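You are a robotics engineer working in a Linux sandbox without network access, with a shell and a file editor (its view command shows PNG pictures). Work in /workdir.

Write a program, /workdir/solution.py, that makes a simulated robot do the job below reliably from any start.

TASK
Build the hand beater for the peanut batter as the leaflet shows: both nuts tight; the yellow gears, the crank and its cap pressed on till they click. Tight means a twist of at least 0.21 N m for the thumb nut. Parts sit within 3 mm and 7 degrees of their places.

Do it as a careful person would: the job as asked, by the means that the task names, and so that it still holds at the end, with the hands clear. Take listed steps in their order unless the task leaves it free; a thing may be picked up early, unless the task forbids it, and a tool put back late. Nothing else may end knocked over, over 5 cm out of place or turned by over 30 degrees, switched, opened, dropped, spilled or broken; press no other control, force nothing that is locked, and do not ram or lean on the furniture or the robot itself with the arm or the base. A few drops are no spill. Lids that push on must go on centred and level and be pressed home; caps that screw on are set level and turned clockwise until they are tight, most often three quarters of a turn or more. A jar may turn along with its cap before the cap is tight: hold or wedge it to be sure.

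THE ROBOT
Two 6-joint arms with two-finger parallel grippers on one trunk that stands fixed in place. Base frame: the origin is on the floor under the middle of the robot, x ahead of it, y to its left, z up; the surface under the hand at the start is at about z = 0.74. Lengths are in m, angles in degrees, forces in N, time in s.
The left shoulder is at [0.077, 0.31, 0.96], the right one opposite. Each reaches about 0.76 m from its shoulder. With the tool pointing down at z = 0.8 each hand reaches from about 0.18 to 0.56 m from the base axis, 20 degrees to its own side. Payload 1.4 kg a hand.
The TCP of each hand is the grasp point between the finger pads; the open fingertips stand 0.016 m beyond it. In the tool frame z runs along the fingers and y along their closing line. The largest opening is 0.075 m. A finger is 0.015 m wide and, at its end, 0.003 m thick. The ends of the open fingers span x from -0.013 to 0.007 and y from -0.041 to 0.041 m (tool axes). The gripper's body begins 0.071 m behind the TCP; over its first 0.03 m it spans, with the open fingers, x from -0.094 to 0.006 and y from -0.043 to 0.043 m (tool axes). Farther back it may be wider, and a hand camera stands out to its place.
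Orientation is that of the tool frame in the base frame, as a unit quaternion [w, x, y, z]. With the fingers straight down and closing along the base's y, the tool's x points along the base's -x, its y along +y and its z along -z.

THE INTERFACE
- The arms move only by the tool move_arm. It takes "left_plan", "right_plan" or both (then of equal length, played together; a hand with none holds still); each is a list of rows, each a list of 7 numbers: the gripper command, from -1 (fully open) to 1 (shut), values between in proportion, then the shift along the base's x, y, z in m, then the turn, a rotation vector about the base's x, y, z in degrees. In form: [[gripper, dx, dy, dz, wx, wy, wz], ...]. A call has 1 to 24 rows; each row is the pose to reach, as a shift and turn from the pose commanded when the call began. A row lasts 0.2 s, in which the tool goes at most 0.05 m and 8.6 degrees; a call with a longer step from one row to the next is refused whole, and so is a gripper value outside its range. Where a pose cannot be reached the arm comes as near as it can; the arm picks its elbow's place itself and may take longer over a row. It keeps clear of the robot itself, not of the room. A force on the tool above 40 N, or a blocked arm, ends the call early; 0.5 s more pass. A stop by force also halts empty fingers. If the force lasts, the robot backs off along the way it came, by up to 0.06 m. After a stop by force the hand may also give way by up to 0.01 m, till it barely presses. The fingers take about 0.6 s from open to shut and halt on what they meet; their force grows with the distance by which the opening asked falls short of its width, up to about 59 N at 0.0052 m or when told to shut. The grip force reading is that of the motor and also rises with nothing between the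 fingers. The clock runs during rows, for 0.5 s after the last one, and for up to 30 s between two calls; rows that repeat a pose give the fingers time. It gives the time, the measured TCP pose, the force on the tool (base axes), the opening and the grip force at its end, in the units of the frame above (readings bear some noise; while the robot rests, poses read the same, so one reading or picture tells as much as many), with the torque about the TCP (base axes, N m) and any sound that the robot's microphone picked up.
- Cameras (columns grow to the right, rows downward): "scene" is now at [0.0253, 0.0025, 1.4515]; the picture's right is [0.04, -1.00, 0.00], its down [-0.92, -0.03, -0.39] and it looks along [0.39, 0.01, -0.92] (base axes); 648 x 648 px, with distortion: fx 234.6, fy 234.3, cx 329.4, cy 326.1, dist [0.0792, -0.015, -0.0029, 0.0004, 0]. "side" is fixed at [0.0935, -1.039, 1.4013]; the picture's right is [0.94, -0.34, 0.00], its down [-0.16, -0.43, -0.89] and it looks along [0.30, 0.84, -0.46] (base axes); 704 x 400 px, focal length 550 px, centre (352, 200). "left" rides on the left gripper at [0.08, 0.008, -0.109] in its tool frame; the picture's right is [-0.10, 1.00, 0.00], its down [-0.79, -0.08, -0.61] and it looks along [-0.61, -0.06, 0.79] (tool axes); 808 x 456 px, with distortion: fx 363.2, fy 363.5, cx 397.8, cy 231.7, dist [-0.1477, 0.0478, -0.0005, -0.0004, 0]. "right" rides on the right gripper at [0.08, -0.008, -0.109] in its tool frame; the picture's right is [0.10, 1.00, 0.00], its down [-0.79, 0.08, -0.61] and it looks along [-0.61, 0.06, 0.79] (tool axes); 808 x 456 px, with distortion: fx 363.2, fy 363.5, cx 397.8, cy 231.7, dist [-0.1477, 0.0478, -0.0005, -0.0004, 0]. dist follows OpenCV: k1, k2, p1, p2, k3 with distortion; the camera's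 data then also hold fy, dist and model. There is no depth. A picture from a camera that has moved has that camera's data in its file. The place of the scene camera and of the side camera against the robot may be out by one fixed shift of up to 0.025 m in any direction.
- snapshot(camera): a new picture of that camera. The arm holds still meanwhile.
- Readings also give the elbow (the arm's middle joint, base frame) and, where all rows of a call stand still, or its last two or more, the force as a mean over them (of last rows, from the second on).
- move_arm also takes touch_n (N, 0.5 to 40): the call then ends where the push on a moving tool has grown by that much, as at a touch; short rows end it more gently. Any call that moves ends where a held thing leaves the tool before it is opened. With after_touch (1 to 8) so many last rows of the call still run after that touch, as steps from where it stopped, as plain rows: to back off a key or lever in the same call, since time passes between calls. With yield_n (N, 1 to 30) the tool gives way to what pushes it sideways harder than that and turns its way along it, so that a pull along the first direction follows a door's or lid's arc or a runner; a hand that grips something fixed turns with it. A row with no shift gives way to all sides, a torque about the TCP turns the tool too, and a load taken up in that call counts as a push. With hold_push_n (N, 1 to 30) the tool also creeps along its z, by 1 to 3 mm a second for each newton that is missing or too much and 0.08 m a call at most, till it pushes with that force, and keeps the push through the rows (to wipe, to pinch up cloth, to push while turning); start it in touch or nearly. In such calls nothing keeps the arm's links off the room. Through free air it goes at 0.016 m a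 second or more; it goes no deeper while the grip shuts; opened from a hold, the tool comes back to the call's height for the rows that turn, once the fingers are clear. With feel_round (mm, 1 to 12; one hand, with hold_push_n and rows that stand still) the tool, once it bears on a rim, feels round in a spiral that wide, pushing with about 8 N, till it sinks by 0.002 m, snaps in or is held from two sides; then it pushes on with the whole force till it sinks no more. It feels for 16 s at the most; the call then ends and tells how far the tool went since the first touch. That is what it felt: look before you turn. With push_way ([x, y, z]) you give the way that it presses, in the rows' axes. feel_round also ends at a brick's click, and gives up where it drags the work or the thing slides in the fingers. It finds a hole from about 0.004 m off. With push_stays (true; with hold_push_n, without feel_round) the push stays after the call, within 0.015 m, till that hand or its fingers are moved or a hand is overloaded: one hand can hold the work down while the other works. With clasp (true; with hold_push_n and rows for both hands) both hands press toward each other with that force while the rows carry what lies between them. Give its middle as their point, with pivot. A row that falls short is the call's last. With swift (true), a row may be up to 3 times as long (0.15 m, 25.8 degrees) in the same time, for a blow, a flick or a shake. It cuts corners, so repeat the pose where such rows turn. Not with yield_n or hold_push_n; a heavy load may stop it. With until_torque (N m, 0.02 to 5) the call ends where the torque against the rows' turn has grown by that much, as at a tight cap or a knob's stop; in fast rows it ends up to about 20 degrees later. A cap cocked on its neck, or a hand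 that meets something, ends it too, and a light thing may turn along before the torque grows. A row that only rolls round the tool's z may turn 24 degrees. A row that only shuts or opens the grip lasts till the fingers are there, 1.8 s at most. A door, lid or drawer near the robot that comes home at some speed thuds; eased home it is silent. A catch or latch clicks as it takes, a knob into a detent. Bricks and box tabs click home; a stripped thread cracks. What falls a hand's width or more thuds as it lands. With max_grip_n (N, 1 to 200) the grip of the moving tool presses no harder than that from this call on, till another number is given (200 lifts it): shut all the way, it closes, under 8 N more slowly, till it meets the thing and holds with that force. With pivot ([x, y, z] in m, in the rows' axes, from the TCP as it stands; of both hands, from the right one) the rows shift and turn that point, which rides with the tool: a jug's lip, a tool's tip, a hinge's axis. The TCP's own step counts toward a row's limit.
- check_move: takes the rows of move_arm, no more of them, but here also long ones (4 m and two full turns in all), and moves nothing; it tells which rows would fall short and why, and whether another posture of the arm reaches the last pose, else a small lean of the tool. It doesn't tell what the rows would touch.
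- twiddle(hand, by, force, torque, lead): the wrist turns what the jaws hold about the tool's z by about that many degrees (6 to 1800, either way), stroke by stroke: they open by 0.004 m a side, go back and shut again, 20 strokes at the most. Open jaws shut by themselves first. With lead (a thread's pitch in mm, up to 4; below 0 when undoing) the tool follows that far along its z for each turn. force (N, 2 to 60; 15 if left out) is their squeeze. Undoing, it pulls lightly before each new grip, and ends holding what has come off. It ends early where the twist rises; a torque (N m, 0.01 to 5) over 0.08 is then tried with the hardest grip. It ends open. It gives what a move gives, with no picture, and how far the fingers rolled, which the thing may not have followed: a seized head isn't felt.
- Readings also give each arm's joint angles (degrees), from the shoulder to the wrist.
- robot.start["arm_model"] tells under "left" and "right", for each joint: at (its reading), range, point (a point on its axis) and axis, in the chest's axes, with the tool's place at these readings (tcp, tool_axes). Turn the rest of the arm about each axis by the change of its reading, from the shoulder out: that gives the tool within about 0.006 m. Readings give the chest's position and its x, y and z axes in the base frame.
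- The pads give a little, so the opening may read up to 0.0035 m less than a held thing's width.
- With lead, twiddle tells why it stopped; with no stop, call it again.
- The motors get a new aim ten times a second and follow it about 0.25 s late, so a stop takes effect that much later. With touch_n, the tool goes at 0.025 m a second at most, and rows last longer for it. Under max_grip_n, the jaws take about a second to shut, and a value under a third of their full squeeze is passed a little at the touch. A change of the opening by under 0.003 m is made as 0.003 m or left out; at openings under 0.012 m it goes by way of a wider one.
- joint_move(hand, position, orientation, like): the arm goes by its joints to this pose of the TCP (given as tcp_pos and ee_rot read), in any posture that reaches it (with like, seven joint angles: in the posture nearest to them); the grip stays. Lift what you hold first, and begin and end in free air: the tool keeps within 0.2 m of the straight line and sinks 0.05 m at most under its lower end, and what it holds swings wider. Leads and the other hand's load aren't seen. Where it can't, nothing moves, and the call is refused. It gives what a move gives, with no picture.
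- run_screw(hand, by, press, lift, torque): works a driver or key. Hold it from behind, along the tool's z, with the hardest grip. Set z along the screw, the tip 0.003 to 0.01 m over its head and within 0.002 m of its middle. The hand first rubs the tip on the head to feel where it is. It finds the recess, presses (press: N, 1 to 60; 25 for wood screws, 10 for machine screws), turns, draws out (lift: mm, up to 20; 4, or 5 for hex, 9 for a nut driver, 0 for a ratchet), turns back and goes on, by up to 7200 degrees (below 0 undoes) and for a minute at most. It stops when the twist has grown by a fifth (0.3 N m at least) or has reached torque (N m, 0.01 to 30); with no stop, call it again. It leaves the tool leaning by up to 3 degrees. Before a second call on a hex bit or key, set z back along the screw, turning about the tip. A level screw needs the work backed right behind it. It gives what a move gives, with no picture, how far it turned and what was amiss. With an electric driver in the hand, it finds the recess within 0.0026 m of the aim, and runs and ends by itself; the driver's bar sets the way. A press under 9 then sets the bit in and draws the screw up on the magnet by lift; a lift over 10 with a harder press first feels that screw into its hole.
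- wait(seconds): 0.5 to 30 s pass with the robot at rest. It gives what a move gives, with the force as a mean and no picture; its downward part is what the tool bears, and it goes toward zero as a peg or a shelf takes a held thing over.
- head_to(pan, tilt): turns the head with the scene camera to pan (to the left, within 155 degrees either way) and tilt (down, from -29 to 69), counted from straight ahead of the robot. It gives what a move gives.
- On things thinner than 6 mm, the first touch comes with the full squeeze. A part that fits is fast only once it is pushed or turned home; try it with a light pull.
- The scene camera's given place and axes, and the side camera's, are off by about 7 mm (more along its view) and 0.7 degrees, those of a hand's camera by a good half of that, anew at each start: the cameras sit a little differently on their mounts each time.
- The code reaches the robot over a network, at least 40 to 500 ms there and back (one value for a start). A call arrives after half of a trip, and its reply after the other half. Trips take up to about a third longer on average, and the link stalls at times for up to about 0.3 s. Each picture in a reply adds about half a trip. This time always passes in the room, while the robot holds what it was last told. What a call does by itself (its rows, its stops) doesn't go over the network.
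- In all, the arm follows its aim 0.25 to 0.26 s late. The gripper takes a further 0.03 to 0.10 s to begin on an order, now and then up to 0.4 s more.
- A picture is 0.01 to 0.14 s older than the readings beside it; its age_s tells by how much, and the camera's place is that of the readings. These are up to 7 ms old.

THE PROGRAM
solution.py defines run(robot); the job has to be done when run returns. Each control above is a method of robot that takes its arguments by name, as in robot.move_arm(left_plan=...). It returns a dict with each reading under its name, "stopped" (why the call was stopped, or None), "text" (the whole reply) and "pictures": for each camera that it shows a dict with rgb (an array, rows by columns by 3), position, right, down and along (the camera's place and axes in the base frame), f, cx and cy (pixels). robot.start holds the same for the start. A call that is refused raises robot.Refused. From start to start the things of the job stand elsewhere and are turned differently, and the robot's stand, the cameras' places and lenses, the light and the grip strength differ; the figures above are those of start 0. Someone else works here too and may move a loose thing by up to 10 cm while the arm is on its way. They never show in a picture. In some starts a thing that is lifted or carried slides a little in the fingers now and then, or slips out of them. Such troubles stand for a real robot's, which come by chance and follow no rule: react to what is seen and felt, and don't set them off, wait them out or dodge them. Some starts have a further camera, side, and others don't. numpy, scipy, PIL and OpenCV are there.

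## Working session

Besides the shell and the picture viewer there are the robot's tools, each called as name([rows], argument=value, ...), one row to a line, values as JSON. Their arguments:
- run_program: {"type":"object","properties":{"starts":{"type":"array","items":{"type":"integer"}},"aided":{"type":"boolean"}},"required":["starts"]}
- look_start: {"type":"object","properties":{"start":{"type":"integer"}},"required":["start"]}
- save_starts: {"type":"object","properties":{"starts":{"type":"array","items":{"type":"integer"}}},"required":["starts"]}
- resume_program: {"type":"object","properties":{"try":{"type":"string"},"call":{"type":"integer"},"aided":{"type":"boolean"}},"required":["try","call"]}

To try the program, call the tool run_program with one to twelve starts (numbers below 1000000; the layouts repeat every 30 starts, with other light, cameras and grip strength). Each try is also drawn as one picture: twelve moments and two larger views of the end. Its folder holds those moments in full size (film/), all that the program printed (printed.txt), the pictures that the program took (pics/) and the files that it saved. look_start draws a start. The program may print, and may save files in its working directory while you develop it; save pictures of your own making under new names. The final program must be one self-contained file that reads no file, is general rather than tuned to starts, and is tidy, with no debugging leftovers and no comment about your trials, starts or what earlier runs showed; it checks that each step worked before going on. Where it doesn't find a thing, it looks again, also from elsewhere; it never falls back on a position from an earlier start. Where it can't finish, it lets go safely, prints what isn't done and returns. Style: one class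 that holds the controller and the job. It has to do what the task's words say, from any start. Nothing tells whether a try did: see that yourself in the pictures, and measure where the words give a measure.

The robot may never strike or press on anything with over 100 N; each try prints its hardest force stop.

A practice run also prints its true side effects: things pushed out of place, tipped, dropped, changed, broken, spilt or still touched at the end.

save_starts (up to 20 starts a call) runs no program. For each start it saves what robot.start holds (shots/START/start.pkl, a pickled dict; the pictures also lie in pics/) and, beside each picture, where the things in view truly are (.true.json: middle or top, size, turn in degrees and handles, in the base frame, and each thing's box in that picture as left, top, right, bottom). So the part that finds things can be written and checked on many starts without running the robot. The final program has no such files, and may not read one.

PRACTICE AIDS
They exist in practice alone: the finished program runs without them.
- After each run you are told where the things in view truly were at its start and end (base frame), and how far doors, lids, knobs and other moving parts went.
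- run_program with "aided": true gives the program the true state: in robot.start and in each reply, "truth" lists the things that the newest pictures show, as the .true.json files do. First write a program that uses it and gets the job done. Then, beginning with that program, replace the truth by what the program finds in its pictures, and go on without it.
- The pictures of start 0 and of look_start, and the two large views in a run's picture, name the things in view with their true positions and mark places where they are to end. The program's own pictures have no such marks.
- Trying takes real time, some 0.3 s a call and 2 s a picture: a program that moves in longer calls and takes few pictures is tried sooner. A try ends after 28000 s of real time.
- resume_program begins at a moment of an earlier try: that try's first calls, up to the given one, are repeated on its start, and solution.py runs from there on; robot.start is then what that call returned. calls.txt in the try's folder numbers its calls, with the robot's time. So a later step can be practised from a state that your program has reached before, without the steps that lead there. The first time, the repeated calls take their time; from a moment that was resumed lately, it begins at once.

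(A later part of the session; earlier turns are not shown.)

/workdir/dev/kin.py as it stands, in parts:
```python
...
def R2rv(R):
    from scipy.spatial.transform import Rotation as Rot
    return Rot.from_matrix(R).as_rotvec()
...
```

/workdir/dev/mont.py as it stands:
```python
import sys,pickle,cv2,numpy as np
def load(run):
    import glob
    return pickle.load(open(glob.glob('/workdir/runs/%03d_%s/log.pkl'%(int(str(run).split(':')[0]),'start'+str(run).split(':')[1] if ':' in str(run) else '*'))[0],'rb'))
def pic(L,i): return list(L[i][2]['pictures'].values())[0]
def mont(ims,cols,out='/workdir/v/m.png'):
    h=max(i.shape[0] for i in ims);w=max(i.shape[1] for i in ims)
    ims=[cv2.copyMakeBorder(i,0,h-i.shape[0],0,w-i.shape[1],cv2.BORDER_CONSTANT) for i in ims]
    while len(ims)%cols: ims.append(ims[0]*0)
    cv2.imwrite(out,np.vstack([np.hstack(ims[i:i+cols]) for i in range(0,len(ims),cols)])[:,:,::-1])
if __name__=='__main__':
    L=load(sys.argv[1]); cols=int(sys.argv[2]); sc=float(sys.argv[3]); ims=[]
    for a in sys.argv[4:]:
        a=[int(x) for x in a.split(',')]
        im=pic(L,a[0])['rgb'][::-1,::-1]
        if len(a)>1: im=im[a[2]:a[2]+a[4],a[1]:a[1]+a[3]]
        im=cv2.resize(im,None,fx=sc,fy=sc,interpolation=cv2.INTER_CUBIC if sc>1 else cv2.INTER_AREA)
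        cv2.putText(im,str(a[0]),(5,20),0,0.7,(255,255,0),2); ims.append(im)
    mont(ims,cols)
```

View /workdir/v/m.png

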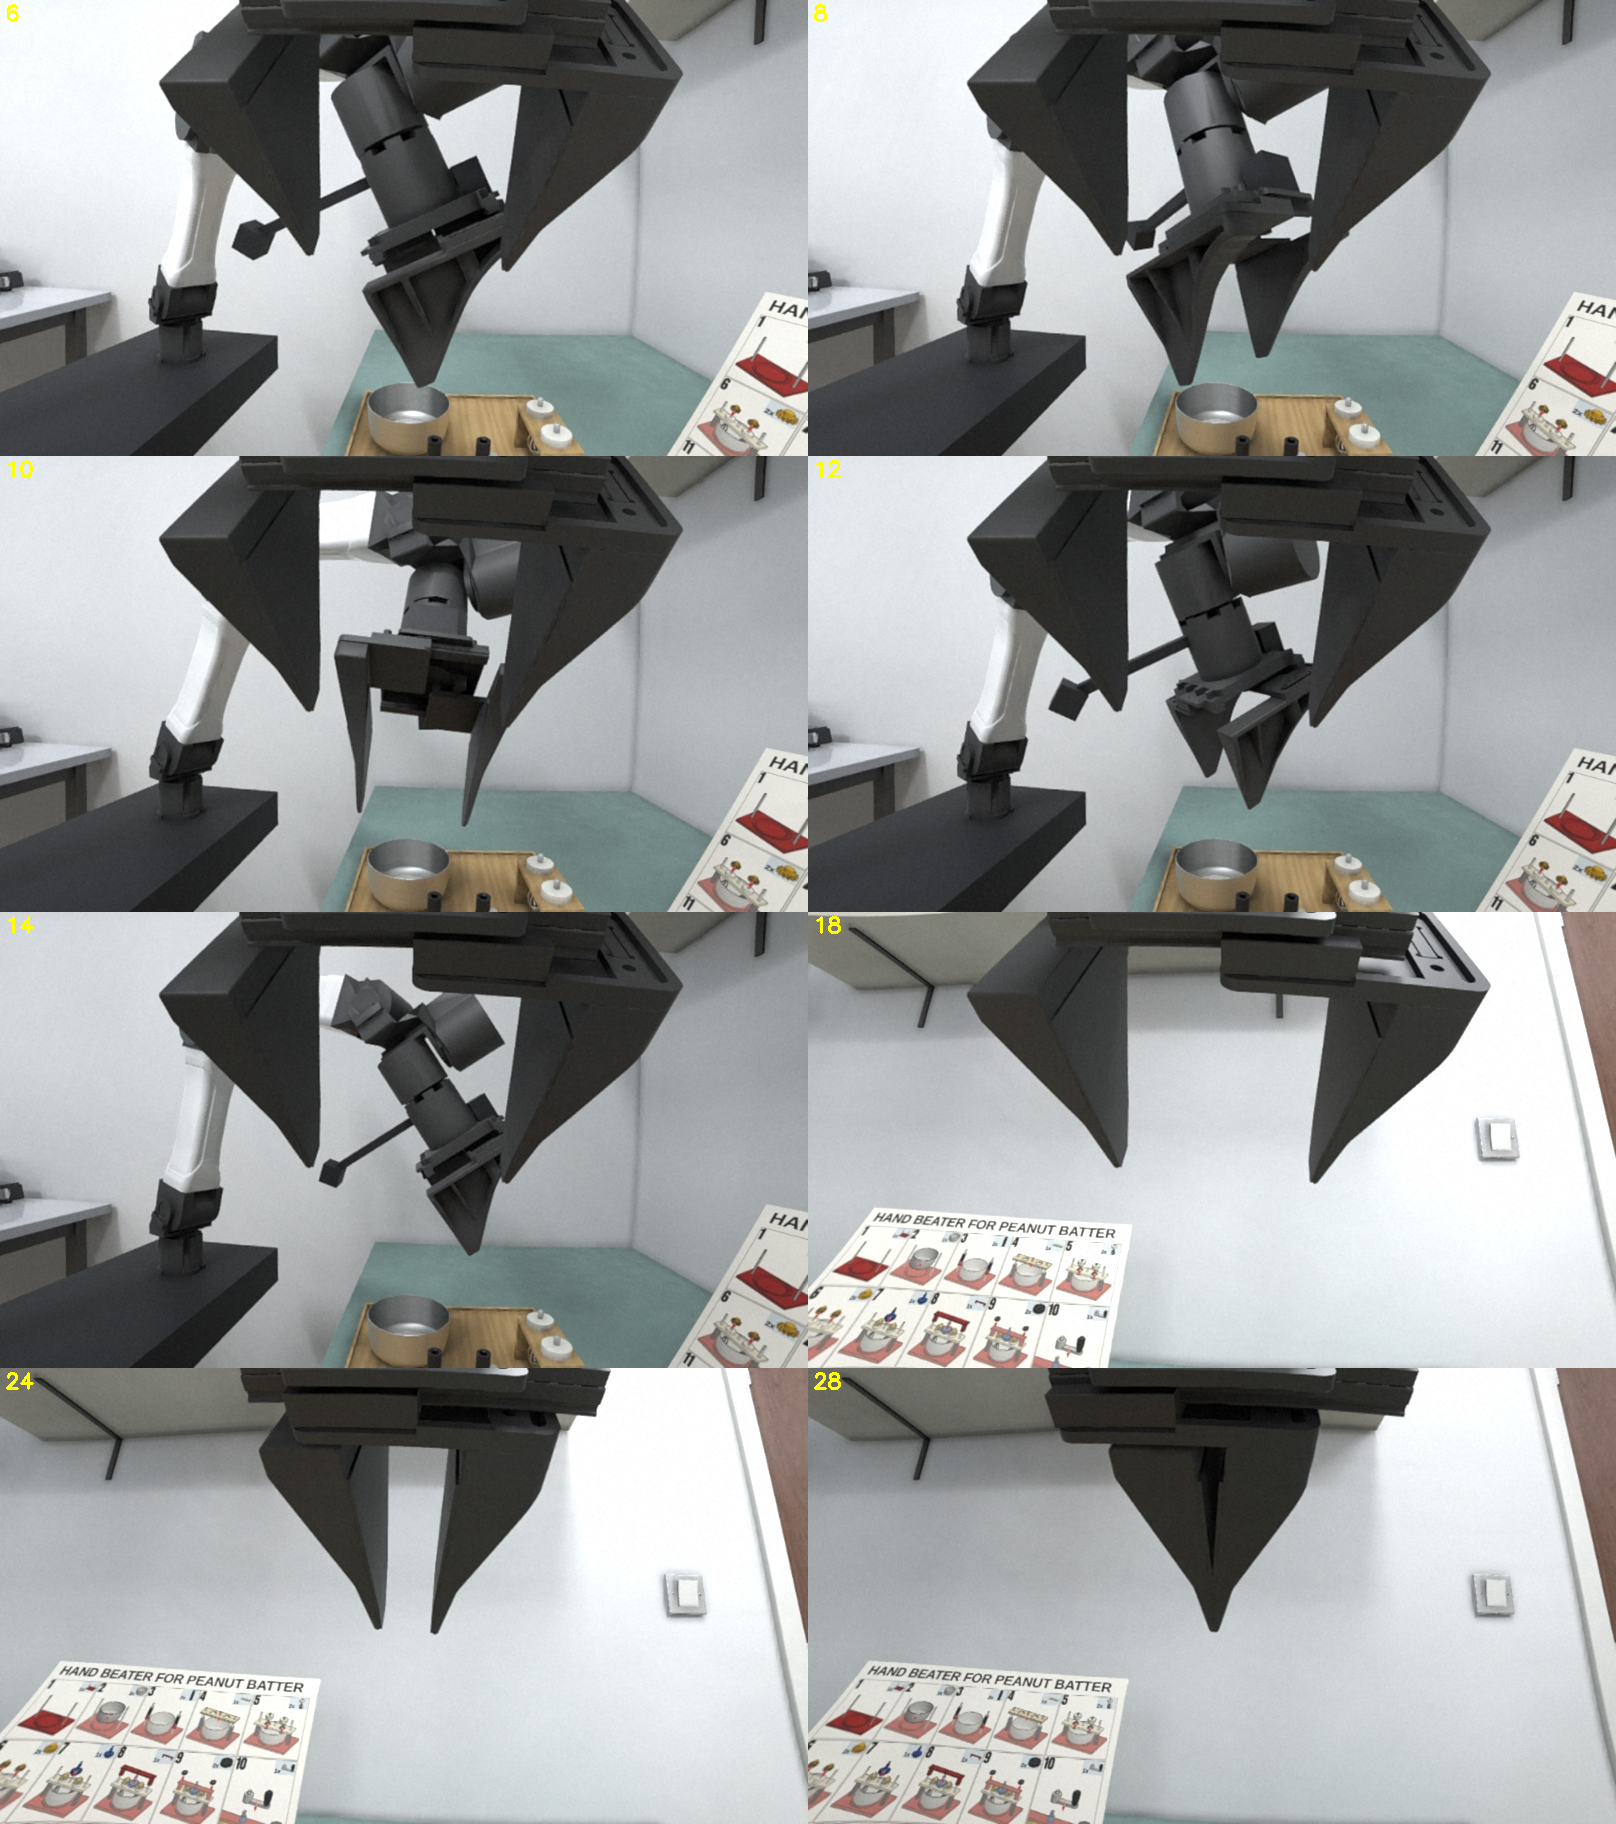

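```bash
cd /workdir; cat > dev/t1.py <<'E'
import sys; sys.path.insert(0,'dev')
from mont import *; from kin import *
np.set_printoptions(precision=1,suppress=True,linewidth=200)
L=load('5:0')
for h in('right',):
    c=np.zeros(3); p0=None
    for i,(n,kw,r) in enumerate(L):
        if n=='move_arm' and h+'_plan' in kw:
            d=np.array(kw[h+'_plan'][-1][1:4])
            if abs(np.linalg.norm(d)-0.001)<1e-6:
                if p0 is None: p0=np.array(L[i-1][2][h+'_tcp_pos']); R0=q2R(L[i-1][2][h+'_ee_rot'])
                c+=d; print(i,c*1e3,(np.array(r[h+'_tcp_pos'])-p0)*1e3,np.degrees(R2rv(q2R(r[h+'_ee_rot'])@R0.T)),np.array(r[h+'_joint angles'])[J],r[h+'_ft_force'],r[h+'_ft_torque'])
print([ (L[i][2]['right_opening'],L[i][2]['right_finger_force']) for i in range(18,31,2)])
for s in range(6):
    d=pickle.load(open(f'shots/{s}/start.pkl','rb'))
    print([(c,p['f'],p['cx'],p['cy'],p.get('dist',[0])[0],p['rgb'].shape) for c,p in d['pictures'].items()])
E
python3 dev/t1.py
```

```text
106 [1. 0. 0.] [-0.2 -0.6 -1.2] [-0.3  0.2 -0.1] [33.8 32.8 78.3 37.8 91.8  3.4] [0.9, -0.3, -0.3] [0.0, -0.01, -0.05]
108 [2. 0. 0.] [-0.3 -0.1 -1.4] [-0.3  0.1  0.2] [33.9 32.8 78.3 37.8 91.7  3.3] [-3.1, -3.2, -0.9] [-0.06, 0.05, 0.08]
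110 [3. 0. 0.] [ 1.2 -0.2  0.7] [-0.1 -0.1  0.1] [33.8 32.8 77.9 37.9 91.7  3.2] [-8.9, -5.7, -2.3] [0.06, -0.11, 0.07]
112 [4. 0. 0.] [ 3.5 -0.2  2. ] [ 0.1 -0.3  0. ] [33.6 33.  77.4 37.9 91.7  3.2] [-2.5, -0.9, 0.2] [0.01, 0.01, -0.01]
114 [5. 0. 0.] [ 4.2 -0.2  2.9] [ 0.1 -0.3  0. ] [33.6 33.1 77.  38.2 91.6  3.1] [-4.3, -2.7, 0.1] [-0.03, 0.04, 0.01]
116 [4. 0. 0.] [ 4.1 -0.1  3.3] [ 0.1 -0.5 -0. ] [33.6 33.  77.1 38.2 91.7  3.2] [-0.2, -0.5, 0.7] [0.02, -0.04, -0.02]
118 [3. 0. 0.] [3.8 0.  3.1] [ 0.1 -0.3  0. ] [33.6 33.  77.1 38.2 91.7  3.2] [0.4, 1.6, 1.3] [-0.01, -0.02, 0.01]
120 [2. 0. 0.] [ 3.8 -0.1  2.9] [ 0.1 -0.3  0. ] [33.6 33.  77.1 38.2 91.7  3.2] [0.0, 0.6, 0.7] [0.02, 0.03, -0.03]
122 [1. 0. 0.] [ 2.2 -0.9  0.7] [-0.1 -0.   0.1] [33.7 33.  77.6 38.1 91.7  3.2] [1.5, 0.9, -0.1] [0.02, 0.0, 0.0]
124 [0. 0. 0.] [ 1.4 -0.9 -0.2] [-0.3  0.   0.1] [33.7 33.  77.7 38.1 91.7  3.2] [2.1, 1.7, 0.7] [-0.01, -0.03, 0.0]
126 [-1.  0.  0.] [-1.  -1.6 -1.5] [-0.5  0.4  0.1] [33.8 32.8 78.3 38.1 91.7  3.2] [2.2, 1.4, 0.2] [-0.06, 0.03, 0.0]
128 [-2.  0.  0.] [-2.  -1.7 -1.5] [-0.5  0.4  0.1] [33.9 32.6 78.6 38.1 91.7  3.2] [2.4, 1.7, 0.3] [-0.02, 0.02, -0.02]
130 [-3.  0.  0.] [-2.9 -2.1 -1.3] [-0.5  0.4  0.1] [33.8 32.3 78.9 38.  91.7  3.2] [-4.3, -2.4, -1.1] [-0.03, 0.09, 0.03]
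132 [-4.  0.  0.] [-3.5 -2.1 -2. ] [-0.5  0.4  0.1] [33.9 32.2 79.3 37.7 91.7  3.2] [2.8, 1.7, 1.2] [-0.06, 0.03, 0.0]
134 [-5.  0.  0.] [-4.7 -2.8 -1.7] [-0.5  0.4  0.1] [33.9 31.9 79.6 37.7 91.7  3.2] [3.5, 1.8, 1.3] [0.0, 0.06, 0.0]
136 [-4.  0.  0.] [-3.2 -2.   0.4] [-0.3  0.1  0.1] [33.9 32.  79.2 37.8 91.7  3.2] [-1.6, -1.8, -0.6] [-0.04, -0.04, 0.03]
138 [-3.  0.  0.] [-1.6 -1.1  2.4] [ 0.  -0.1  0.1] [33.9 32.  78.8 37.8 91.7  3.2] [-3.7, -2.2, -1.4] [-0.02, 0.01, 0.0]
140 [-2.  0.  0.] [-1.6 -1.   2.4] [ 0.  -0.1  0.1] [33.9 32.  78.8 37.7 91.7  3.2] [0.4, -0.1, -0.3] [-0.02, 0.05, 0.02]
142 [-1.  0.  0.] [-0.8 -1.7  1.9] [-0.1 -0.1  0.1] [33.8 32.1 78.7 37.8 91.7  3.2] [-7.0, -4.0, -1.5] [0.01, -0.09, -0.02]
144 [0. 0. 0.] [ 0.3 -1.1  1.8] [-0.  -0.1  0.1] [33.7 32.4 78.4 37.7 91.7  3.2] [-2.5, -2.3, -0.9] [0.02, -0.02, 0.02]
146 [0. 1. 0.] [1.6 0.6 3.3] [ 0.1 -0.4  0.1] [33.8 32.6 77.7 38.  91.7  3.2] [-3.4, -1.6, -0.7] [0.01, -0.03, 0.02]
148 [0. 2. 0.] [1.5 0.7 3.4] [ 0.1 -0.5  0.1] [33.8 32.6 77.7 37.9 91.7  3.2] [0.2, -0.6, -0.3] [0.01, -0.02, 0.04]
150 [0. 3. 0.] [1.1 1.7 3.2] [ 0.1 -0.4  0.1] [34.  32.6 77.7 37.9 91.8  3.4] [-0.6, -1.2, 0.5] [0.01, 0.01, 0.04]
152 [0. 4. 0.] [0.6 2.5 3. ] [ 0.2 -0.3  0.1] [34.1 32.7 77.6 38.  91.8  3.4] [-2.2, -2.2, -0.6] [0.05, -0.04, 0.05]
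154 [0. 5. 0.] [0.1 3.6 3. ] [ 0.2 -0.3  0.1] [34.2 32.7 77.6 38.  91.8  3.6] [-2.2, -1.5, 0.4] [0.04, 0.02, 0.01]
156 [0. 4. 0.] [0.9 2.6 4. ] [ 0.2 -0.4  0. ] [34.1 32.7 77.5 38.1 91.8  3.5] [5.3, 3.5, 1.3] [-0.02, 0.09, 0.02]
158 [0. 3. 0.] [1.  1.7 3.8] [ 0.1 -0.3 -0.1] [34.  32.7 77.5 38.1 91.8  3.5] [2.1, 2.2, 0.8] [-0.02, 0.09, 0.02]
160 [0. 2. 0.] [0.4 2.6 3.7] [ 0.2 -0.3  0.1] [34.1 32.6 77.6 38.1 91.8  3.5] [7.6, 5.0, 1.1] [0.06, -0.03, 0.05]
162 [0. 1. 0.] [-0.2  0.7  1.1] [-0.1 -0.  -0. ] [33.9 32.7 78.  38.  91.8  3.5] [0.6, 0.7, 0.2] [0.02, 0.01, 0.01]
164 [0. 0. 0.] [-0.2  0.7  1. ] [-0.1 -0.  -0. ] [33.9 32.7 78.  38.  91.8  3.5] [1.1, 1.1, 0.1] [-0.04, 0.04, -0.01]
166 [ 0. -1.  0.] [-0.3 -1.3  0.2] [-0.1  0.1 -0.2] [33.8 32.6 78.2 38.  91.8  3.4] [2.3, 2.5, 0.4] [0.01, 0.01, 0.0]
168 [ 0. -2.  0.] [-0.3 -1.3  0. ] [-0.3  0.2 -0.1] [33.8 32.7 78.2 38.  91.8  3.4] [2.5, 1.8, 0.9] [0.01, -0.01, -0.01]
170 [ 0. -3.  0.] [-0.9 -2.5 -1.2] [-0.3  0.3 -0.1] [33.7 32.6 78.6 38.  91.7  3.3] [1.3, 2.7, 1.0] [-0.03, 0.09, -0.07]
172 [ 0. -4.  0.] [-2.  -4.5 -1. ] [-0.4  0.3 -0.2] [33.6 32.2 79.1 37.9 91.7  3.2] [2.6, 3.3, 0.5] [0.0, 0.05, -0.04]
174 [ 0. -5.  0.] [-2.  -6.  -1.9] [-0.5  0.4 -0.2] [33.4 32.  79.5 37.7 91.7  3.1] [2.8, 1.9, 0.5] [-0.01, 0.05, -0.02]
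176 [ 0. -4.  0.] [-1.9 -6.  -2. ] [-0.5  0.4 -0.2] [33.4 32.  79.5 37.7 91.7  3.1] [0.3, 1.0, -0.5] [-0.03, -0.03, -0.03]
178 [ 0. -3.  0.] [-1.7 -5.  -0.7] [-0.4  0.2 -0.1] [33.5 32.1 79.2 37.8 91.7  3.1] [-1.1, -1.0, -1.1] [-0.02, 0.04, -0.01]
180 [ 0. -2.  0.] [-1.6 -5.  -0.6] [-0.4  0.2 -0.1] [33.5 32.1 79.2 37.8 91.7  3.1] [-1.3, -1.1, -1.2] [-0.02, 0.02, -0.05]
182 [ 0. -1.  0.] [-0.7 -3.   1.7] [-0.1 -0.1  0.1] [33.6 32.1 78.8 37.8 91.7  3.1] [-1.9, -1.3, -1.2] [0.0, -0.05, -0.03]
184 [0. 0. 0.] [ 0.7 -2.2  2.7] [-0.  -0.4 -0. ] [33.7 32.2 78.5 37.8 91.8  3.1] [-1.2, -1.8, -1.0] [0.02, -0.04, 0.04]
186 [0. 0. 1.] [ 0.7 -1.4  4.3] [-0.  -0.4 -0. ] [33.7 32.2 78.2 37.9 91.8  3.2] [5.7, 2.9, 1.4] [-0.05, 0.02, 0.09]
188 [0. 0. 2.] [ 0.6 -1.7  4.3] [-0.  -0.4 -0. ] [33.7 32.2 78.1 38.1 91.8  3.1] [-1.5, -1.5, 0.2] [-0.02, -0.06, 0.02]
190 [0. 0. 3.] [ 1.6 -1.3  6.5] [-0.  -0.4 -0. ] [33.7 32.3 77.5 38.5 91.7  3.1] [-3.5, -1.9, -3.6] [0.07, -0.09, 0.01]
192 [0. 0. 4.] [ 2.2 -1.7  7.8] [ 0.  -0.5 -0. ] [33.6 32.3 77.2 38.8 91.7  3.1] [-2.4, -1.1, -0.6] [0.03, -0.03, -0.01]
194 [0. 0. 5.] [ 1.7 -1.3  8. ] [ 0.  -0.5 -0. ] [33.7 32.3 77.1 38.9 91.8  3.1] [-1.7, -2.4, -0.1] [0.04, -0.05, 0.04]
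196 [0. 0. 4.] [ 1.3 -0.9  8.1] [ 0.  -0.5 -0. ] [33.7 32.3 77.1 38.9 91.8  3.1] [0.1, -1.0, 0.1] [-0.02, 0.02, 0.04]
198 [0. 0. 3.] [ 1.2 -0.8  8.3] [ 0.1 -0.5 -0. ] [33.7 32.3 77.2 38.8 91.7  3.1] [3.8, 2.1, 1.8] [-0.01, 0.03, -0.02]
200 [0. 0. 2.] [ 1.4 -1.1  7.6] [-0.  -0.4 -0. ] [33.7 32.3 77.2 38.8 91.8  3.1] [1.2, 0.6, 0.5] [-0.03, 0.02, 0.02]
202 [0. 0. 1.] [ 0.9 -1.1  6.5] [-0.  -0.4 -0. ] [33.7 32.3 77.5 38.7 91.8  3.2] [1.1, 1.1, 1.3] [-0.02, 0.01, 0.0]
204 [0. 0. 0.] [ 1.3 -1.   5.9] [-0.  -0.4 -0. ] [33.7 32.4 77.5 38.6 91.7  3.1] [-0.2, -0.2, 0.6] [-0.06, 0.03, 0.04]
206 [ 0.  0. -1.] [ 1.4 -0.9  4.5] [-0.  -0.4 -0. ] [33.7 32.5 77.6 38.3 91.7  3.1] [0.8, -0.7, 0.2] [-0.03, 0.05, 0.0]
208 [ 0.  0. -2.] [ 0.8 -0.9  2.2] [-0.1 -0.2  0.1] [33.7 32.5 78.1 38.  91.8  3.2] [0.6, 0.6, 1.0] [-0.03, 0.06, 0.02]
210 [ 0.  0. -3.] [ 1.3 -0.2  1.3] [-0.  -0.4  0.1] [33.8 32.6 78.1 37.7 91.8  3.2] [0.2, 0.2, 0.5] [-0.03, 0.08, 0.01]
212 [ 0.  0. -4.] [ 1.2 -0.6  0.7] [-0.1 -0.2  0.1] [33.8 32.6 78.2 37.6 91.8  3.2] [0.3, 0.1, 0.8] [-0.05, -0.01, -0.01]
214 [ 0.  0. -5.] [ 0.6 -0.9 -1.6] [-0.1 -0.2  0.1] [33.8 32.6 78.8 37.2 91.7  3.2] [1.6, 0.4, 1.3] [-0.02, 0.07, 0.02]
216 [ 0.  0. -4.] [ 0.4 -0.7 -1.6] [-0.1 -0.3  0.1] [33.8 32.6 78.8 37.2 91.8  3.2] [0.6, 0.1, 0.6] [-0.03, 0.04, 0.06]
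218 [ 0.  0. -3.] [ 0.8 -1.2 -1.7] [-0.  -0.2 -0. ] [33.7 32.6 78.8 37.2 91.7  3.2] [-1.2, -1.5, 0.2] [0.02, 0.03, 0.03]
220 [ 0.  0. -2.] [ 0.5 -0.3 -1. ] [-0.1 -0.3  0.1] [33.8 32.6 78.6 37.3 91.8  3.2] [-2.0, -0.8, -1.5] [0.04, -0.05, 0.05]
222 [ 0.  0. -1.] [ 0.7 -0.4  0.1] [-0.1 -0.3  0.1] [33.8 32.6 78.4 37.5 91.8  3.2] [-2.1, -2.9, -2.2] [0.07, -0.08, 0.11]
224 [0. 0. 0.] [ 1.1 -0.9  0.1] [-0.1 -0.2  0.1] [33.8 32.6 78.4 37.5 91.8  3.2] [-1.7, -1.6, -1.0] [0.04, -0.02, 0.01]
[(0.075, 0.1), (0.056, 0.0), (0.038, 0.1), (0.019, 0.0), (0.008, 0.1), (0.0, 44.9), (0.075, 0.0)]
[('scene', 234.6, 329.4, 326.1, np.float64(0.0792), (648, 648, 3)), ('right', 363.2, 397.8, 231.7, np.float64(-0.1477), (456, 808, 3)), ('left', 363.2, 397.8, 231.7, np.float64(-0.1477), (456, 808, 3)), ('side', 549.5, 352.0, 200.0, 0, (400, 704, 3))]
[('scene', 321.8, 329.4, 326.1, np.float64(0.0792), (648, 648, 3)), ('right', 363.2, 397.8, 231.7, np.float64(-0.1477), (456, 808, 3)), ('left', 363.2, 397.8, 231.7, np.float64(-0.1477), (456, 808, 3)), ('side', 514.8, 352.0, 200.0, 0, (400, 704, 3))]
[('scene', 315.0, 329.4, 326.1, np.float64(0.0792), (648, 648, 3)), ('right', 363.2, 397.8, 231.7, np.float64(-0.1477), (456, 808, 3)), ('left', 363.2, 397.8, 231.7, np.float64(-0.1477), (456, 808, 3)), ('side', 537.5, 352.0, 200.0, 0, (400, 704, 3))]
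[('scene', 298.3, 329.4, 326.1, np.float64(0.0792), (648, 648, 3)), ('right', 363.2, 397.8, 231.7, np.float64(-0.1477), (456, 808, 3)), ('left', 363.2, 397.8, 231.7, np.float64(-0.1477), (456, 808, 3)), ('side', 522.0, 352.0, 200.0, 0, (400, 704, 3))]
[('scene', 261.0, 329.4, 326.1, np.float64(0.0792), (648, 648, 3)), ('right', 363.2, 397.8, 231.7, np.float64(-0.1477), (456, 808, 3)), ('left', 363.2, 397.8, 231.7, np.float64(-0.1477), (456, 808, 3)), ('side', 523.3, 352.0, 200.0, 0, (400, 704, 3))]
[('scene', 246.7, 329.4, 326.1, np.float64(0.0792), (648, 648, 3)), ('right', 363.2, 397.8, 231.7, np.float64(-0.1477), (456, 808, 3)), ('left', 363.2, 397.8, 231.7, np.float64(-0.1477), (456, 808, 3)), ('side', 549.5, 352.0, 200.0, 0, (400, 704, 3))]
```

```bash
cd /workdir; mkdir -p src; cat > src/a_math.py <<'E'
from types import SimpleNamespace as Rec

import cv2
import numpy as np
from scipy.spatial import ConvexHull
from scipy.spatial.transform import Rotation

MM, DEG = 1e-3, np.pi / 180
UP = np.array([0.0, 0.0, 1.0])
norm = np.linalg.norm
inv = np.linalg.inv


# ---------------------------------------------------------------- poses (4 x 4 matrices)

def rot(vector):
    return cv2.Rodrigues(np.array(vector, float))[0]


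def rotvec(matrix):
    return Rotation.from_matrix(matrix[:3, :3]).as_rotvec()


def pose(place=(0, 0, 0), turn=None):
    matrix = np.eye(4)
    matrix[:3, 3] = place
    if turn is not None:
        matrix[:3, :3] = turn
    return matrix


def level(place, yaw=0.0):
    return pose(place, rot(UP * yaw))


def yaw_of(matrix):
    return np.arctan2(matrix[1, 0] - matrix[0, 1], matrix[0, 0] + matrix[1, 1])


def tilt_of(matrix):
    return np.arccos(np.clip(matrix[2, 2], -1, 1))


def wrap(angle, period=2 * np.pi):
    return (angle + period / 2) % period - period / 2


def apply(matrix, points):
    return np.asarray(points) @ matrix[:3, :3].T + matrix[:3, 3]


def shifted(matrix, shift):
    return pose(matrix[:3, 3] + shift, matrix[:3, :3])


def nudged(matrix, step):
    """The pose shifted by step[:3] and turned about its own origin by step[3:]."""
    return pose(matrix[:3, 3] + step[:3], rot(step[3:]) @ matrix[:3, :3])


def gap(goal, matrix):
    """The step that nudges a pose to the goal."""
    return np.r_[goal[:3, 3] - matrix[:3, 3], rotvec(goal[:3, :3] @ matrix[:3, :3].T)]


def tool_pose(place, heading, lean, roll=0.0):
    """Fingers down, then leant so that they point forward along the heading."""
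    return pose(place, rot(UP * heading) @ rot([roll, 0, 0]) @ rot([0, np.pi - lean, 0]))
E
cat > src/b_solids.py <<'E'


# ---------------------------------------------------------------- convex solids (drawn in mm)

def lathe(profile, x=0.0, y=0.0, sides=32):
    angle = np.arange(sides) * 2 * np.pi / sides
    return np.vstack([np.c_[x + r * np.cos(angle), y + r * np.sin(angle), np.full(sides, z)]
                      for r, z in profile])


def rod(radius, low, high, x=0.0, y=0.0, sides=32):
    return lathe([(radius, low), (radius, high)], x, y, sides)


def prism(corners, low, high):
    return np.array([(x, y, z) for z in (low, high) for x, y in corners], float)


def box(x0, x1, y0, y1, low, high):
    return prism([(x0, y0), (x1, y0), (x1, y1), (x0, y1)], low, high)


def around(points, count):
    return [points @ rot(UP * 2 * np.pi * k / count).T for k in range(count)]


def teeth(count, flank, low, high):
    return around(prism([(r, side * w) for r, w in flank for side in (-1, 1)], low, high), count)


def solid(paint, points, *holes):
    """The hull of the points less the holes, with its planes and points strewn along its edges."""
    points = np.asarray(points, float) * MM
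    hull = ConvexHull(points)
    face = np.repeat(np.arange(len(hull.simplices)), 3)
    other = hull.neighbors.ravel()
    ends = np.stack([np.roll(hull.simplices, k, axis=1).ravel() for k in (1, 2)], 1)
    bend = np.sum(hull.equations[face, :3] * hull.equations[other, :3], 1)
    real = np.flatnonzero((face < other) & (bend < 0.99999))
    centre = (points.min(0) + points.max(0)) / 2
    radius = norm(points - centre, axis=1).max()
    span = points[ends[:, 1]] - points[ends[:, 0]]
    counts = np.ceil(norm(span[real], axis=1) / np.clip(radius / 30, MM, 4 * MM)).astype(int)
    edge, count = np.repeat(real, counts), np.repeat(counts, counts)
    share = (np.arange(len(edge)) - np.repeat(np.cumsum(counts) - counts, counts) + 0.5) / count
    distinct = np.unique(np.round(hull.equations, 5) + 0.0, axis=0, return_index=True)[1]
    return Rec(paint=paint, corners=points, centre=centre, radius=radius, planes=hull.equations[distinct],
               ends=ends[edge], share=share,  # DEV
               spots=points[ends[edge, 0]] + share[:, None] * span[edge], runs=span[edge] / count[:, None],
               sides=np.stack([hull.equations[face[edge]], hull.equations[other[edge]]]),
               crease=bend[edge] < 0.55, lot=np.arange(len(edge)) * 0.618034 % 1,
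               holes=[solid(paint, hole) for hole in holes])


def passage(piece, eye, rays):
    """Where rays enter and leave a hull, and through which of its planes."""
    rate = rays @ piece.planes[:, :3].T
    rate[rate == 0] = 1e-12
    reach = -(piece.planes[:, :3] @ eye + piece.planes[:, 3]) / rate
    into, out = np.where(rate < 0, reach, -np.inf), np.where(rate > 0, reach, np.inf)
    first, last, rows = into.argmax(1), out.argmin(1), np.arange(len(rays))
    return into[rows, first], out[rows, last], first, last


def cast(placed, eye, rays):
    """What unit rays from the eye meet first among (solids, pose) pairs."""
    hit = Rec(depth=np.full(len(rays), 9.0), owner=np.full(len(rays), -1),
              paint=np.full(len(rays), ANY), normal=np.zeros((len(rays), 3)))
    for number, (pieces, matrix) in enumerate(placed):
        origin, ways = apply(inv(matrix), eye), rays @ matrix[:3, :3]
        for piece in pieces:
            toward = piece.centre - origin
            clear = toward @ toward - piece.radius ** 2
            near = np.flatnonzero(ways @ toward > (np.sqrt(clear) if clear > 0 else -9))
            if not len(near):
                continue
            enter, leave, plane, _ = passage(piece, origin, ways[near])
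            met = (enter < leave) & (enter > 0) & (enter < hit.depth[near])
            near, enter, leave, normal = near[met], enter[met], leave[met], piece.planes[plane[met], :3]
            for hole in piece.holes if len(near) else ():
                begin, end, _, plane = passage(hole, origin, ways[near])
                inside = (begin < enter + 1e-6) & (end > enter)
                enter[inside], normal[inside] = end[inside], -hole.planes[plane[inside], :3]
            met = (enter < leave - 1e-6) & (enter < hit.depth[near])
            near = near[met]
            hit.depth[near], hit.owner[near], hit.paint[near] = enter[met], number, piece.paint
            hit.normal[near] = normal[met] @ matrix[:3, :3].T
    return hit
E
cat > src/c_vision.py <<'E'


# ---------------------------------------------------------------- pictures

def project(view, camera, points):
    local = (points - camera[:3, 3]) @ camera[:3, :3]
    x, y = (local[..., k] / np.maximum(local[..., 2], 1e-3) for k in (0, 1))
    k1, k2, p1, p2, k3 = view.dist
    r2 = np.minimum(x * x + y * y, 3.0)
    gain = 1 + r2 * (k1 + r2 * (k2 + r2 * k3))
    bent = np.stack([x * gain + 2 * p1 * x * y + p2 * (r2 + 2 * x * x),
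                     y * gain + 2 * p2 * x * y + p1 * (r2 + 2 * y * y)], -1)
    return np.where(local[..., 2:] > 0.02, bent * view.lens.diagonal()[:2] + view.lens[:2, 2], -1e3)


def rays_through(view, camera, pixels):
    flat = cv2.undistortPointsIter(np.array(pixels, float).reshape(-1, 1, 2), view.lens, view.dist,
                                   None, None, (cv2.TERM_CRITERIA_COUNT, 20, 0))[:, 0]
    rays = np.c_[flat, np.ones(len(flat))] @ camera[:3, :3].T
    return rays / norm(rays, axis=1, keepdims=True)


def inside(view, pixels, margin):
    return np.all((pixels > margin) & (pixels < np.array(view.rgb.shape[1::-1]) - 1 - margin), -1)


def sample(image, pixels):
    return cv2.remap(image, pixels.astype(np.float32), None, cv2.INTER_LINEAR,
                     borderMode=cv2.BORDER_REPLICATE)


def ramp(value, zero, one):
    return np.clip((value - zero) / (one - zero), 0, 1)


def likeness(rgb):
    """For each paint, from 0 to 1, how well each colour suits it."""
    r, g, b = (rgb[..., k].astype(np.float32) + 6 for k in range(3))
    top = np.maximum(np.maximum(r, g), b)
    vivid = 1 - np.minimum(np.minimum(r, g), b) / top
    warm = ramp(g / r, 0.56, 0.66) * ramp(g / r, 1.02, 0.94)
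    suits = {RED: ramp(g / r, 0.68, 0.54) * ramp(b / g, 0.5, 0.68),
             YELLOW: warm * ramp(b / g, 0.58, 0.44),
             BLUE: ramp(r / b, 0.72, 0.55) * ramp(g / b, 0.92, 0.8),
             BLACK: ramp(top, 135, 100) * ramp(vivid, 0.5, 0.3),
             WHITE: ramp(top, 90, 130) * ramp(vivid, 0.36, 0.24),
             WOOD: warm * ramp(b / g, 0.36, 0.5) * ramp(b / g, 0.95, 0.85) * ramp(top, 45, 75),
             TEAL: ramp(g / r, 1.02, 1.1) * ramp(g / b, 0.8, 0.9)}
    return np.stack([suits.get(paint, np.ones_like(r)) for paint in range(ANY + 1)])


def make_view(picture):
    rgb = np.asarray(picture["rgb"])
    lens = np.array([[picture["f"], 0, picture["cx"]],
                     [0, picture.get("fy", picture["f"]), picture["cy"]], [0, 0, 1]])
    lens[:2, 2] -= 0.5
    u, _, vt = np.linalg.svd(np.array([picture["right"], picture["down"], picture["along"]]).T)
    smooth = cv2.GaussianBlur(rgb.astype(np.float32), (0, 0), 0.6)
    return Rec(rgb=rgb, smooth=smooth, lens=lens, dist=np.array(picture.get("dist", np.zeros(5)), float),
               told=pose(picture["position"], u @ vt), suits=likeness(smooth))


def outline(view, camera, placed, wanted, spacing=3.0):
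    """Points on those edges of the wanted things that should show in the view."""
    eye, found = camera[:3, 3], []
    tags = []  # DEV
    for number in wanted:
        pieces, matrix = placed[number]
        origin = np.r_[apply(inv(matrix), eye), 1]
        for piece in pieces:
            if piece.paint == ANY:
                continue
            for part in [piece] + piece.holes:
                a, b = part.sides @ origin > 0
                shows = (a != b) | (a & part.crease) if part is piece else part.crease
                found.append(np.c_[apply(matrix, part.spots[shows]), part.runs[shows] @ matrix[:3, :3].T,
                                   part.lot[shows], np.full(shows.sum(), number)])
                tags.append(getattr(part, "base", 0) + np.flatnonzero(shows))  # DEV
    found = np.vstack(found)
    pixel = project(view, camera, found[:, :3])
    along = project(view, camera, found[:, :3] + found[:, 3:6]) - pixel
    length = norm(along, axis=1)
    keep = inside(view, pixel, 4) & (found[:, 6] * spacing < length)
    point, owner, pixel, along = found[keep, :3], found[keep, 7].astype(int), pixel[keep], along[keep]
    across = along[:, ::-1] * [1, -1] / length[keep, None]
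    slope = np.stack([np.sum((project(view, camera, point + 1e-5 * axis) - pixel) * across, 1) / 1e-5
                      for axis in np.eye(3)], 1)
    aside = 1.5 * slope / np.sum(slope ** 2, 1, keepdims=True)
    rays = np.vstack([point - aside, point + aside, point]) - eye
    distance = norm(rays, axis=1)
    hit = cast(placed, eye, rays / distance[:, None])
    before, paint = (distance - hit.depth).reshape(3, -1), hit.paint.reshape(3, -1)[:2]
    normal, foreign = hit.normal.reshape(3, -1, 3), hit.owner.reshape(3, -1) != owner
    marked = ((paint[0] != paint[1]) | (np.sum(normal[0] * normal[1], 1) < 0.7))
    shows = marked & (before[2] < 0.4 * MM) & ~np.any(foreign & (before > 6 * MM), 0)
    return Rec(point=point[shows], owner=owner[shows], pixel=pixel[shows], across=across[shows],
               tag=np.concatenate(tags)[keep][shows],  # DEV
               slope=slope[shows], paint=paint[:, shows])


def find_edges(view, line, reach, count=4):
    """Adds to an outline the best picture edges across each point: their offsets and merits."""
    steps = np.arange(-reach - 3.0, reach + 4.0)
    along = line.across[:, None, ::-1] * [1, -1]
    pixels = line.pixel[:, None] + steps[:, None] * line.across[:, None]
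    one, middle, two = (sample(view.smooth, pixels + side * along) for side in (-1, 0, 1))
    colour = (one + middle + two) / 3
    tones = np.array([[0.33, 0.34, 0.33], [0.6, -0.6, 0], [0.3, 0.3, -0.6]], np.float32).T
    change = norm((colour[:, 3:-1] - colour[:, 1:-3]) @ tones, axis=2)
    askew = norm((two - one)[:, 3:-3] @ tones, axis=2)
    lower, peak, upper = change[:, :-2], change[:, 1:-1], change[:, 2:]
    suits, rows = likeness(colour), np.arange(len(colour))
    merit = peak ** 2 / (peak ** 2 + 3 * askew ** 2 + 30) * peak / (peak + 15) * (peak > lower) * (peak >= upper)
    for paint, own, far in ((line.paint[0], np.s_[:, 1:-5], np.s_[:, 5:-1]),
                            (line.paint[1], np.s_[:, 5:-1], np.s_[:, 1:-5])):
        suit = suits[paint, rows]
        ends = ((line.paint[0] != line.paint[1]) & (paint <= BLACK))[:, None]
        merit = merit * (0.25 + 0.75 * suit[own]) * (1 - 0.6 * ends * suit[far])
    best = rows[:, None], np.argsort(-merit, 1)[:, :count]
    fine = (upper - lower)[best] / np.maximum(2 * (2 * peak - lower - upper)[best], 1e-6)
    line.offset, line.merit = steps[3:-3][best[1]] + np.clip(fine, -0.5, 0.5), merit[best]
    return line


def match(line, moved, blur):
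    """The offset that each outline point asks for, once moved so far, and the trust in it."""
    odds = line.merit * np.exp(-0.5 * ((line.offset - moved[:, None]) / np.reshape(blur, (-1, 1))) ** 2)
    total = odds.sum(1)
    sharp = odds ** 2 + 1e-30
    return np.sum(sharp * line.offset, 1) / sharp.sum(1), total / (total + 0.15)
E
cat > dev/shapes.py <<'E'
# parametrised shapes for measuring
from eng import *
import json,os
D=dict(pz=10.,px=80.,pr=4.,ptr=2.8,ptc=1.5,ro=56.,ri=52.,rz=5.,plx=100.,ply=70.,ptop=137.,
 bw_r=62.,bw_r1=61.,bw_z1=16.,bw_r2=57.,bw_z2=6.,bw_r0=47.,bw_t=1.,
 sl_r=9.,sl_i=5.,dk_t=8.,dk_hr=5.,dk_hx=80.,dk_wr=15.,dk_wx=37.5,dk_pr=4.,dk_ptr=2.5,dk_l=94.,dk_w=26.,
 wh_r=18.5,wh_z0=64.,wh_z1=74.,wh_pr=3.8,wh_ptr=2.8,
 y_root=11.,y_tip=16.6,y_w0=1.8,y_w1=1.55,y_w2=.6,y_z=10.,y_hr=8.,
 b_lr=14.,b_z0=10.,b_z1=20.,b_root=19.,b_tip=24.4,b_w0=2.,b_w1=1.6,b_w2=.7,b_sr=7.,b_sz=49.,b_pr=4.,b_ptr=3.,
 br_z=32.,br_lr=9.,br_lx=80.,br_hr=5.,br_cr=8.,br_l=92.,br_w=14.,
 n_r=14.,n_w=1.3,n_z=4.,n_cr=8.,n_hr=4.,
 c_hr=10.,c_hz=16.,c_pr=4.,c_pz=23.,c_w=8.,c_t=4.,c_z0=0.,c_kx=48.,c_k0=6.5,c_k1=9.,c_kz1=24.,c_k2=9.,c_kz2=33.,c_k3=6.,c_end=56.,
 cp_r=10.5,cp_z=11.,cp_r1=6.,cp_z1=13.3,
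 t_w=5.,t_l=140.,t_d=160.,rk_x0=10.,rk_x1=120.,rk_y0=85.,rk_y1=135.,rk_t=8.,rk_w=8.)
if os.path.exists('/workdir/dev/dims.json'): D.update(json.load(open('/workdir/dev/dims.json')))
def shapes(D):
    d=Rec(**D)
    tray=[(WOOD,box(-d.t_l,d.t_l,-d.t_d,d.t_d,0,18),box(-d.t_l+d.t_w,d.t_l-d.t_w,-d.t_d+d.t_w,d.t_d-d.t_w,8,18))]
    return {
 'beater stand':[(RED,box(-d.plx,d.plx,-d.ply,d.ply,0,d.pz)),(RED,rod(d.ro,d.pz,d.pz+d.rz,sides=64),lathe([(d.ri-d.rz,d.pz),(d.ri,d.pz+d.rz)],sides=64))]+[(METAL,lathe([(d.pr,d.pz),(d.pr,d.ptop-d.ptc),(d.ptr,d.ptop)],s*d.px)) for s in(-1,1)],
 'beater bowl':[(METAL,lathe([(d.bw_r0,0),(d.bw_r2,d.bw_z2),(d.bw_r1,d.bw_z1),(d.bw_r,60)],sides=64),lathe([(d.bw_r0-1,1.5),(d.bw_r1-1,d.bw_z1),(d.bw_r-d.bw_t,60)],sides=64))],
 'spacer sleeve':[(BLACK,rod(d.sl_r,0,66),rod(d.sl_i,0,66))],
 'gear deck':[(WHITE,box(-d.dk_l,d.dk_l,-d.dk_w,d.dk_w,0,d.dk_t),*[rod(r,0,d.dk_t,s*x) for s in(-1,1) for r,x in((d.dk_hr,d.dk_hx),(d.dk_wr,d.dk_wx))]),(METAL,lathe([(d.dk_pr,d.dk_t),(d.dk_pr,24.5),(d.dk_ptr,26)]))],
 'beater whisk':[(WHITE,rod(d.wh_r,d.wh_z0,d.wh_z1)),(METAL,lathe([(d.wh_pr,d.wh_z1),(d.wh_pr,85),(d.wh_ptr,86)])),(ANY,lathe([(7,0),(14,14),(11,28),(3,44)],sides=12))],
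 'small gear':[(YELLOW,rod(d.y_root,0,d.y_z)),(YELLOW,rod(d.y_hr,d.y_z,20))]+[(YELLOW,t) for t in teeth(12,[(d.y_root-.5,d.y_w0),(14.3,d.y_w1),(d.y_tip,d.y_w2)],0,d.y_z)],
 'large gear':[(BLUE,rod(d.b_lr,0,d.b_z0)),(BLUE,rod(d.b_root,d.b_z0,d.b_z1)),(BLUE,lathe([(d.b_sr,d.b_z1),(d.b_sr,d.b_sz-1),(d.b_sr-1,d.b_sz)])),(METAL,lathe([(d.b_pr,d.b_sz),(d.b_pr,60),(d.b_ptr,61)]))]+[(BLUE,t) for t in teeth(18,[(d.b_root-.5,d.b_w0),(22,d.b_w1),(d.b_tip,d.b_w2)],d.b_z0,d.b_z1)],
 'gear bridge':[(RED,box(-d.br_l,d.br_l,-d.br_w,d.br_w,d.br_z,38),rod(d.br_cr,d.br_z,38),*[rod(d.br_hr,d.br_z,38,s*d.br_lx) for s in(-1,1)])]+[(RED,rod(d.br_lr,0,d.br_z,s*d.br_lx),rod(d.br_hr,0,d.br_z,s*d.br_lx)) for s in(-1,1)],
 'thumb nut':[(BLACK,np.vstack(teeth(8,[(d.n_r,d.n_w)],d.n_z,14)),rod(d.n_hr,d.n_z,14)),(METAL,rod(d.n_cr,0,d.n_z))],
 'beater crank':[(METAL,rod(d.c_hr,0,d.c_hz)),(METAL,rod(d.c_pr,d.c_hz,d.c_pz)),(METAL,prism([(5,-d.c_w),(5,d.c_w),(d.c_end-3,d.c_w),(d.c_end-3,-d.c_w),(d.c_end,d.c_w-3),(d.c_end,3-d.c_w)],d.c_z0,d.c_t)),(BLACK,lathe([(d.c_k0,d.c_t),(d.c_k1,d.c_kz1),(d.c_k2,d.c_kz2),(d.c_k3,38)],d.c_kx))],
 'hub cap':[(RED,lathe([(d.cp_r,0),(d.cp_r,d.cp_z),(d.cp_r1,d.cp_z1),(1,14)]))],
 'gear tray':tray,
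 'whisk tray':tray+[(WOOD,box(d.rk_x0,d.rk_x1,d.rk_y0,d.rk_y1,76-d.rk_t,76)),(WOOD,box(d.rk_x0,d.rk_x0+d.rk_w,d.rk_y0,d.rk_y1,8,76-d.rk_t)),(WOOD,box(d.rk_x1-d.rk_w,d.rk_x1,d.rk_y0,d.rk_y1,8,76-d.rk_t))],
 'table':[(TEAL,box(320,800,-550,550,700,740))]}
E
cat > dev/eng.py <<'E'
RED, YELLOW, BLUE, BLACK, WHITE, WOOD, TEAL, METAL, ANY = range(9)
for _f in ('a_math','b_solids','c_vision'): exec(compile(open(f'/workdir/src/{_f}.py').read(),f'/workdir/src/{_f}.py','exec'))
def readpose(r,h):
    q=r[h+'_ee_rot']; return pose(r[h+'_tcp_pos'],Rotation.from_quat([q[1],q[2],q[3],q[0]]).as_matrix())
def draw(view,line,sc=2,trust=None,flip=True):
    im=cv2.resize(view.rgb,None,fx=sc,fy=sc,interpolation=cv2.INTER_CUBIC)
    for i,p in enumerate(line.pixel):
        c=(0,255,0) if trust is None or trust[i]>.4 else (255,0,255)
        cv2.circle(im,tuple(int(v) for v in np.round(((p+.5)*sc-.5)*16)),14,c,-1,cv2.LINE_AA,4)
    return im[::-1,::-1].copy() if flip else im
E
cat > dev/t2.py <<'E'
import sys; sys.path.insert(0,'dev')
from mont import *; from eng import *
np.set_printoptions(precision=4,suppress=True,linewidth=200)
L=load('5:0')
for h in('left','right'):
    M=[inv(readpose(r,h))@make_view(r['pictures'][h]).told for n,k,r in L[:330:2] if h in r['pictures']]
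    print(h,np.mean(M,0),np.mean([rotvec(m) for m in M],0))
v=make_view(pic(L,18)); C=np.mean(M,0)
def tri(a,b,dy):
    r=rays_through(v,C,[(807-a[0],455-a[1]),(807-b[0],455-b[1])])
    t=np.linalg.lstsq(np.c_[r[0],-r[1]],[0,dy,0],rcond=None)[0]
    return (C[:3,3]+t[1]*r[1])*1e3
print(tri((160,83),(302,80),.0375),tri((682,74),(512,58),-.0375),tri((308,254),(402,263),.0375),tri((508,270),(410,263),-.0375),tri((230,82),(381,80),.0375))
E
python3 dev/t2.py;  python3 dev/mont.py 5:0 2 3 18,140,0,280,290 18,410,0,280,290 6,300,150,280,260 10,290,130,280,260
```

```text
left [[-0.0994 -0.7869 -0.609   0.0807]
 [ 0.995  -0.0782 -0.0613  0.008 ]
 [ 0.0006 -0.6121  0.7908 -0.1091]
 [ 0.      0.      0.      1.    ]] [-0.4956 -0.5485  1.6032]
right [[ 0.0959 -0.7871 -0.6094  0.0801]
 [ 0.9954  0.077   0.0572 -0.0076]
 [ 0.0019 -0.612   0.7908 -0.1097]
 [ 0.      0.      0.      1.    ]] [-0.5318 -0.4857  1.4164]
[  7.809   23.9888 -66.4303] [  5.5532 -22.2679 -72.9329] [ 7.0722  2.1459 10.1445] [ 7.3119 -0.9735  9.2615] [  5.463    6.0623 -65.6719]
```

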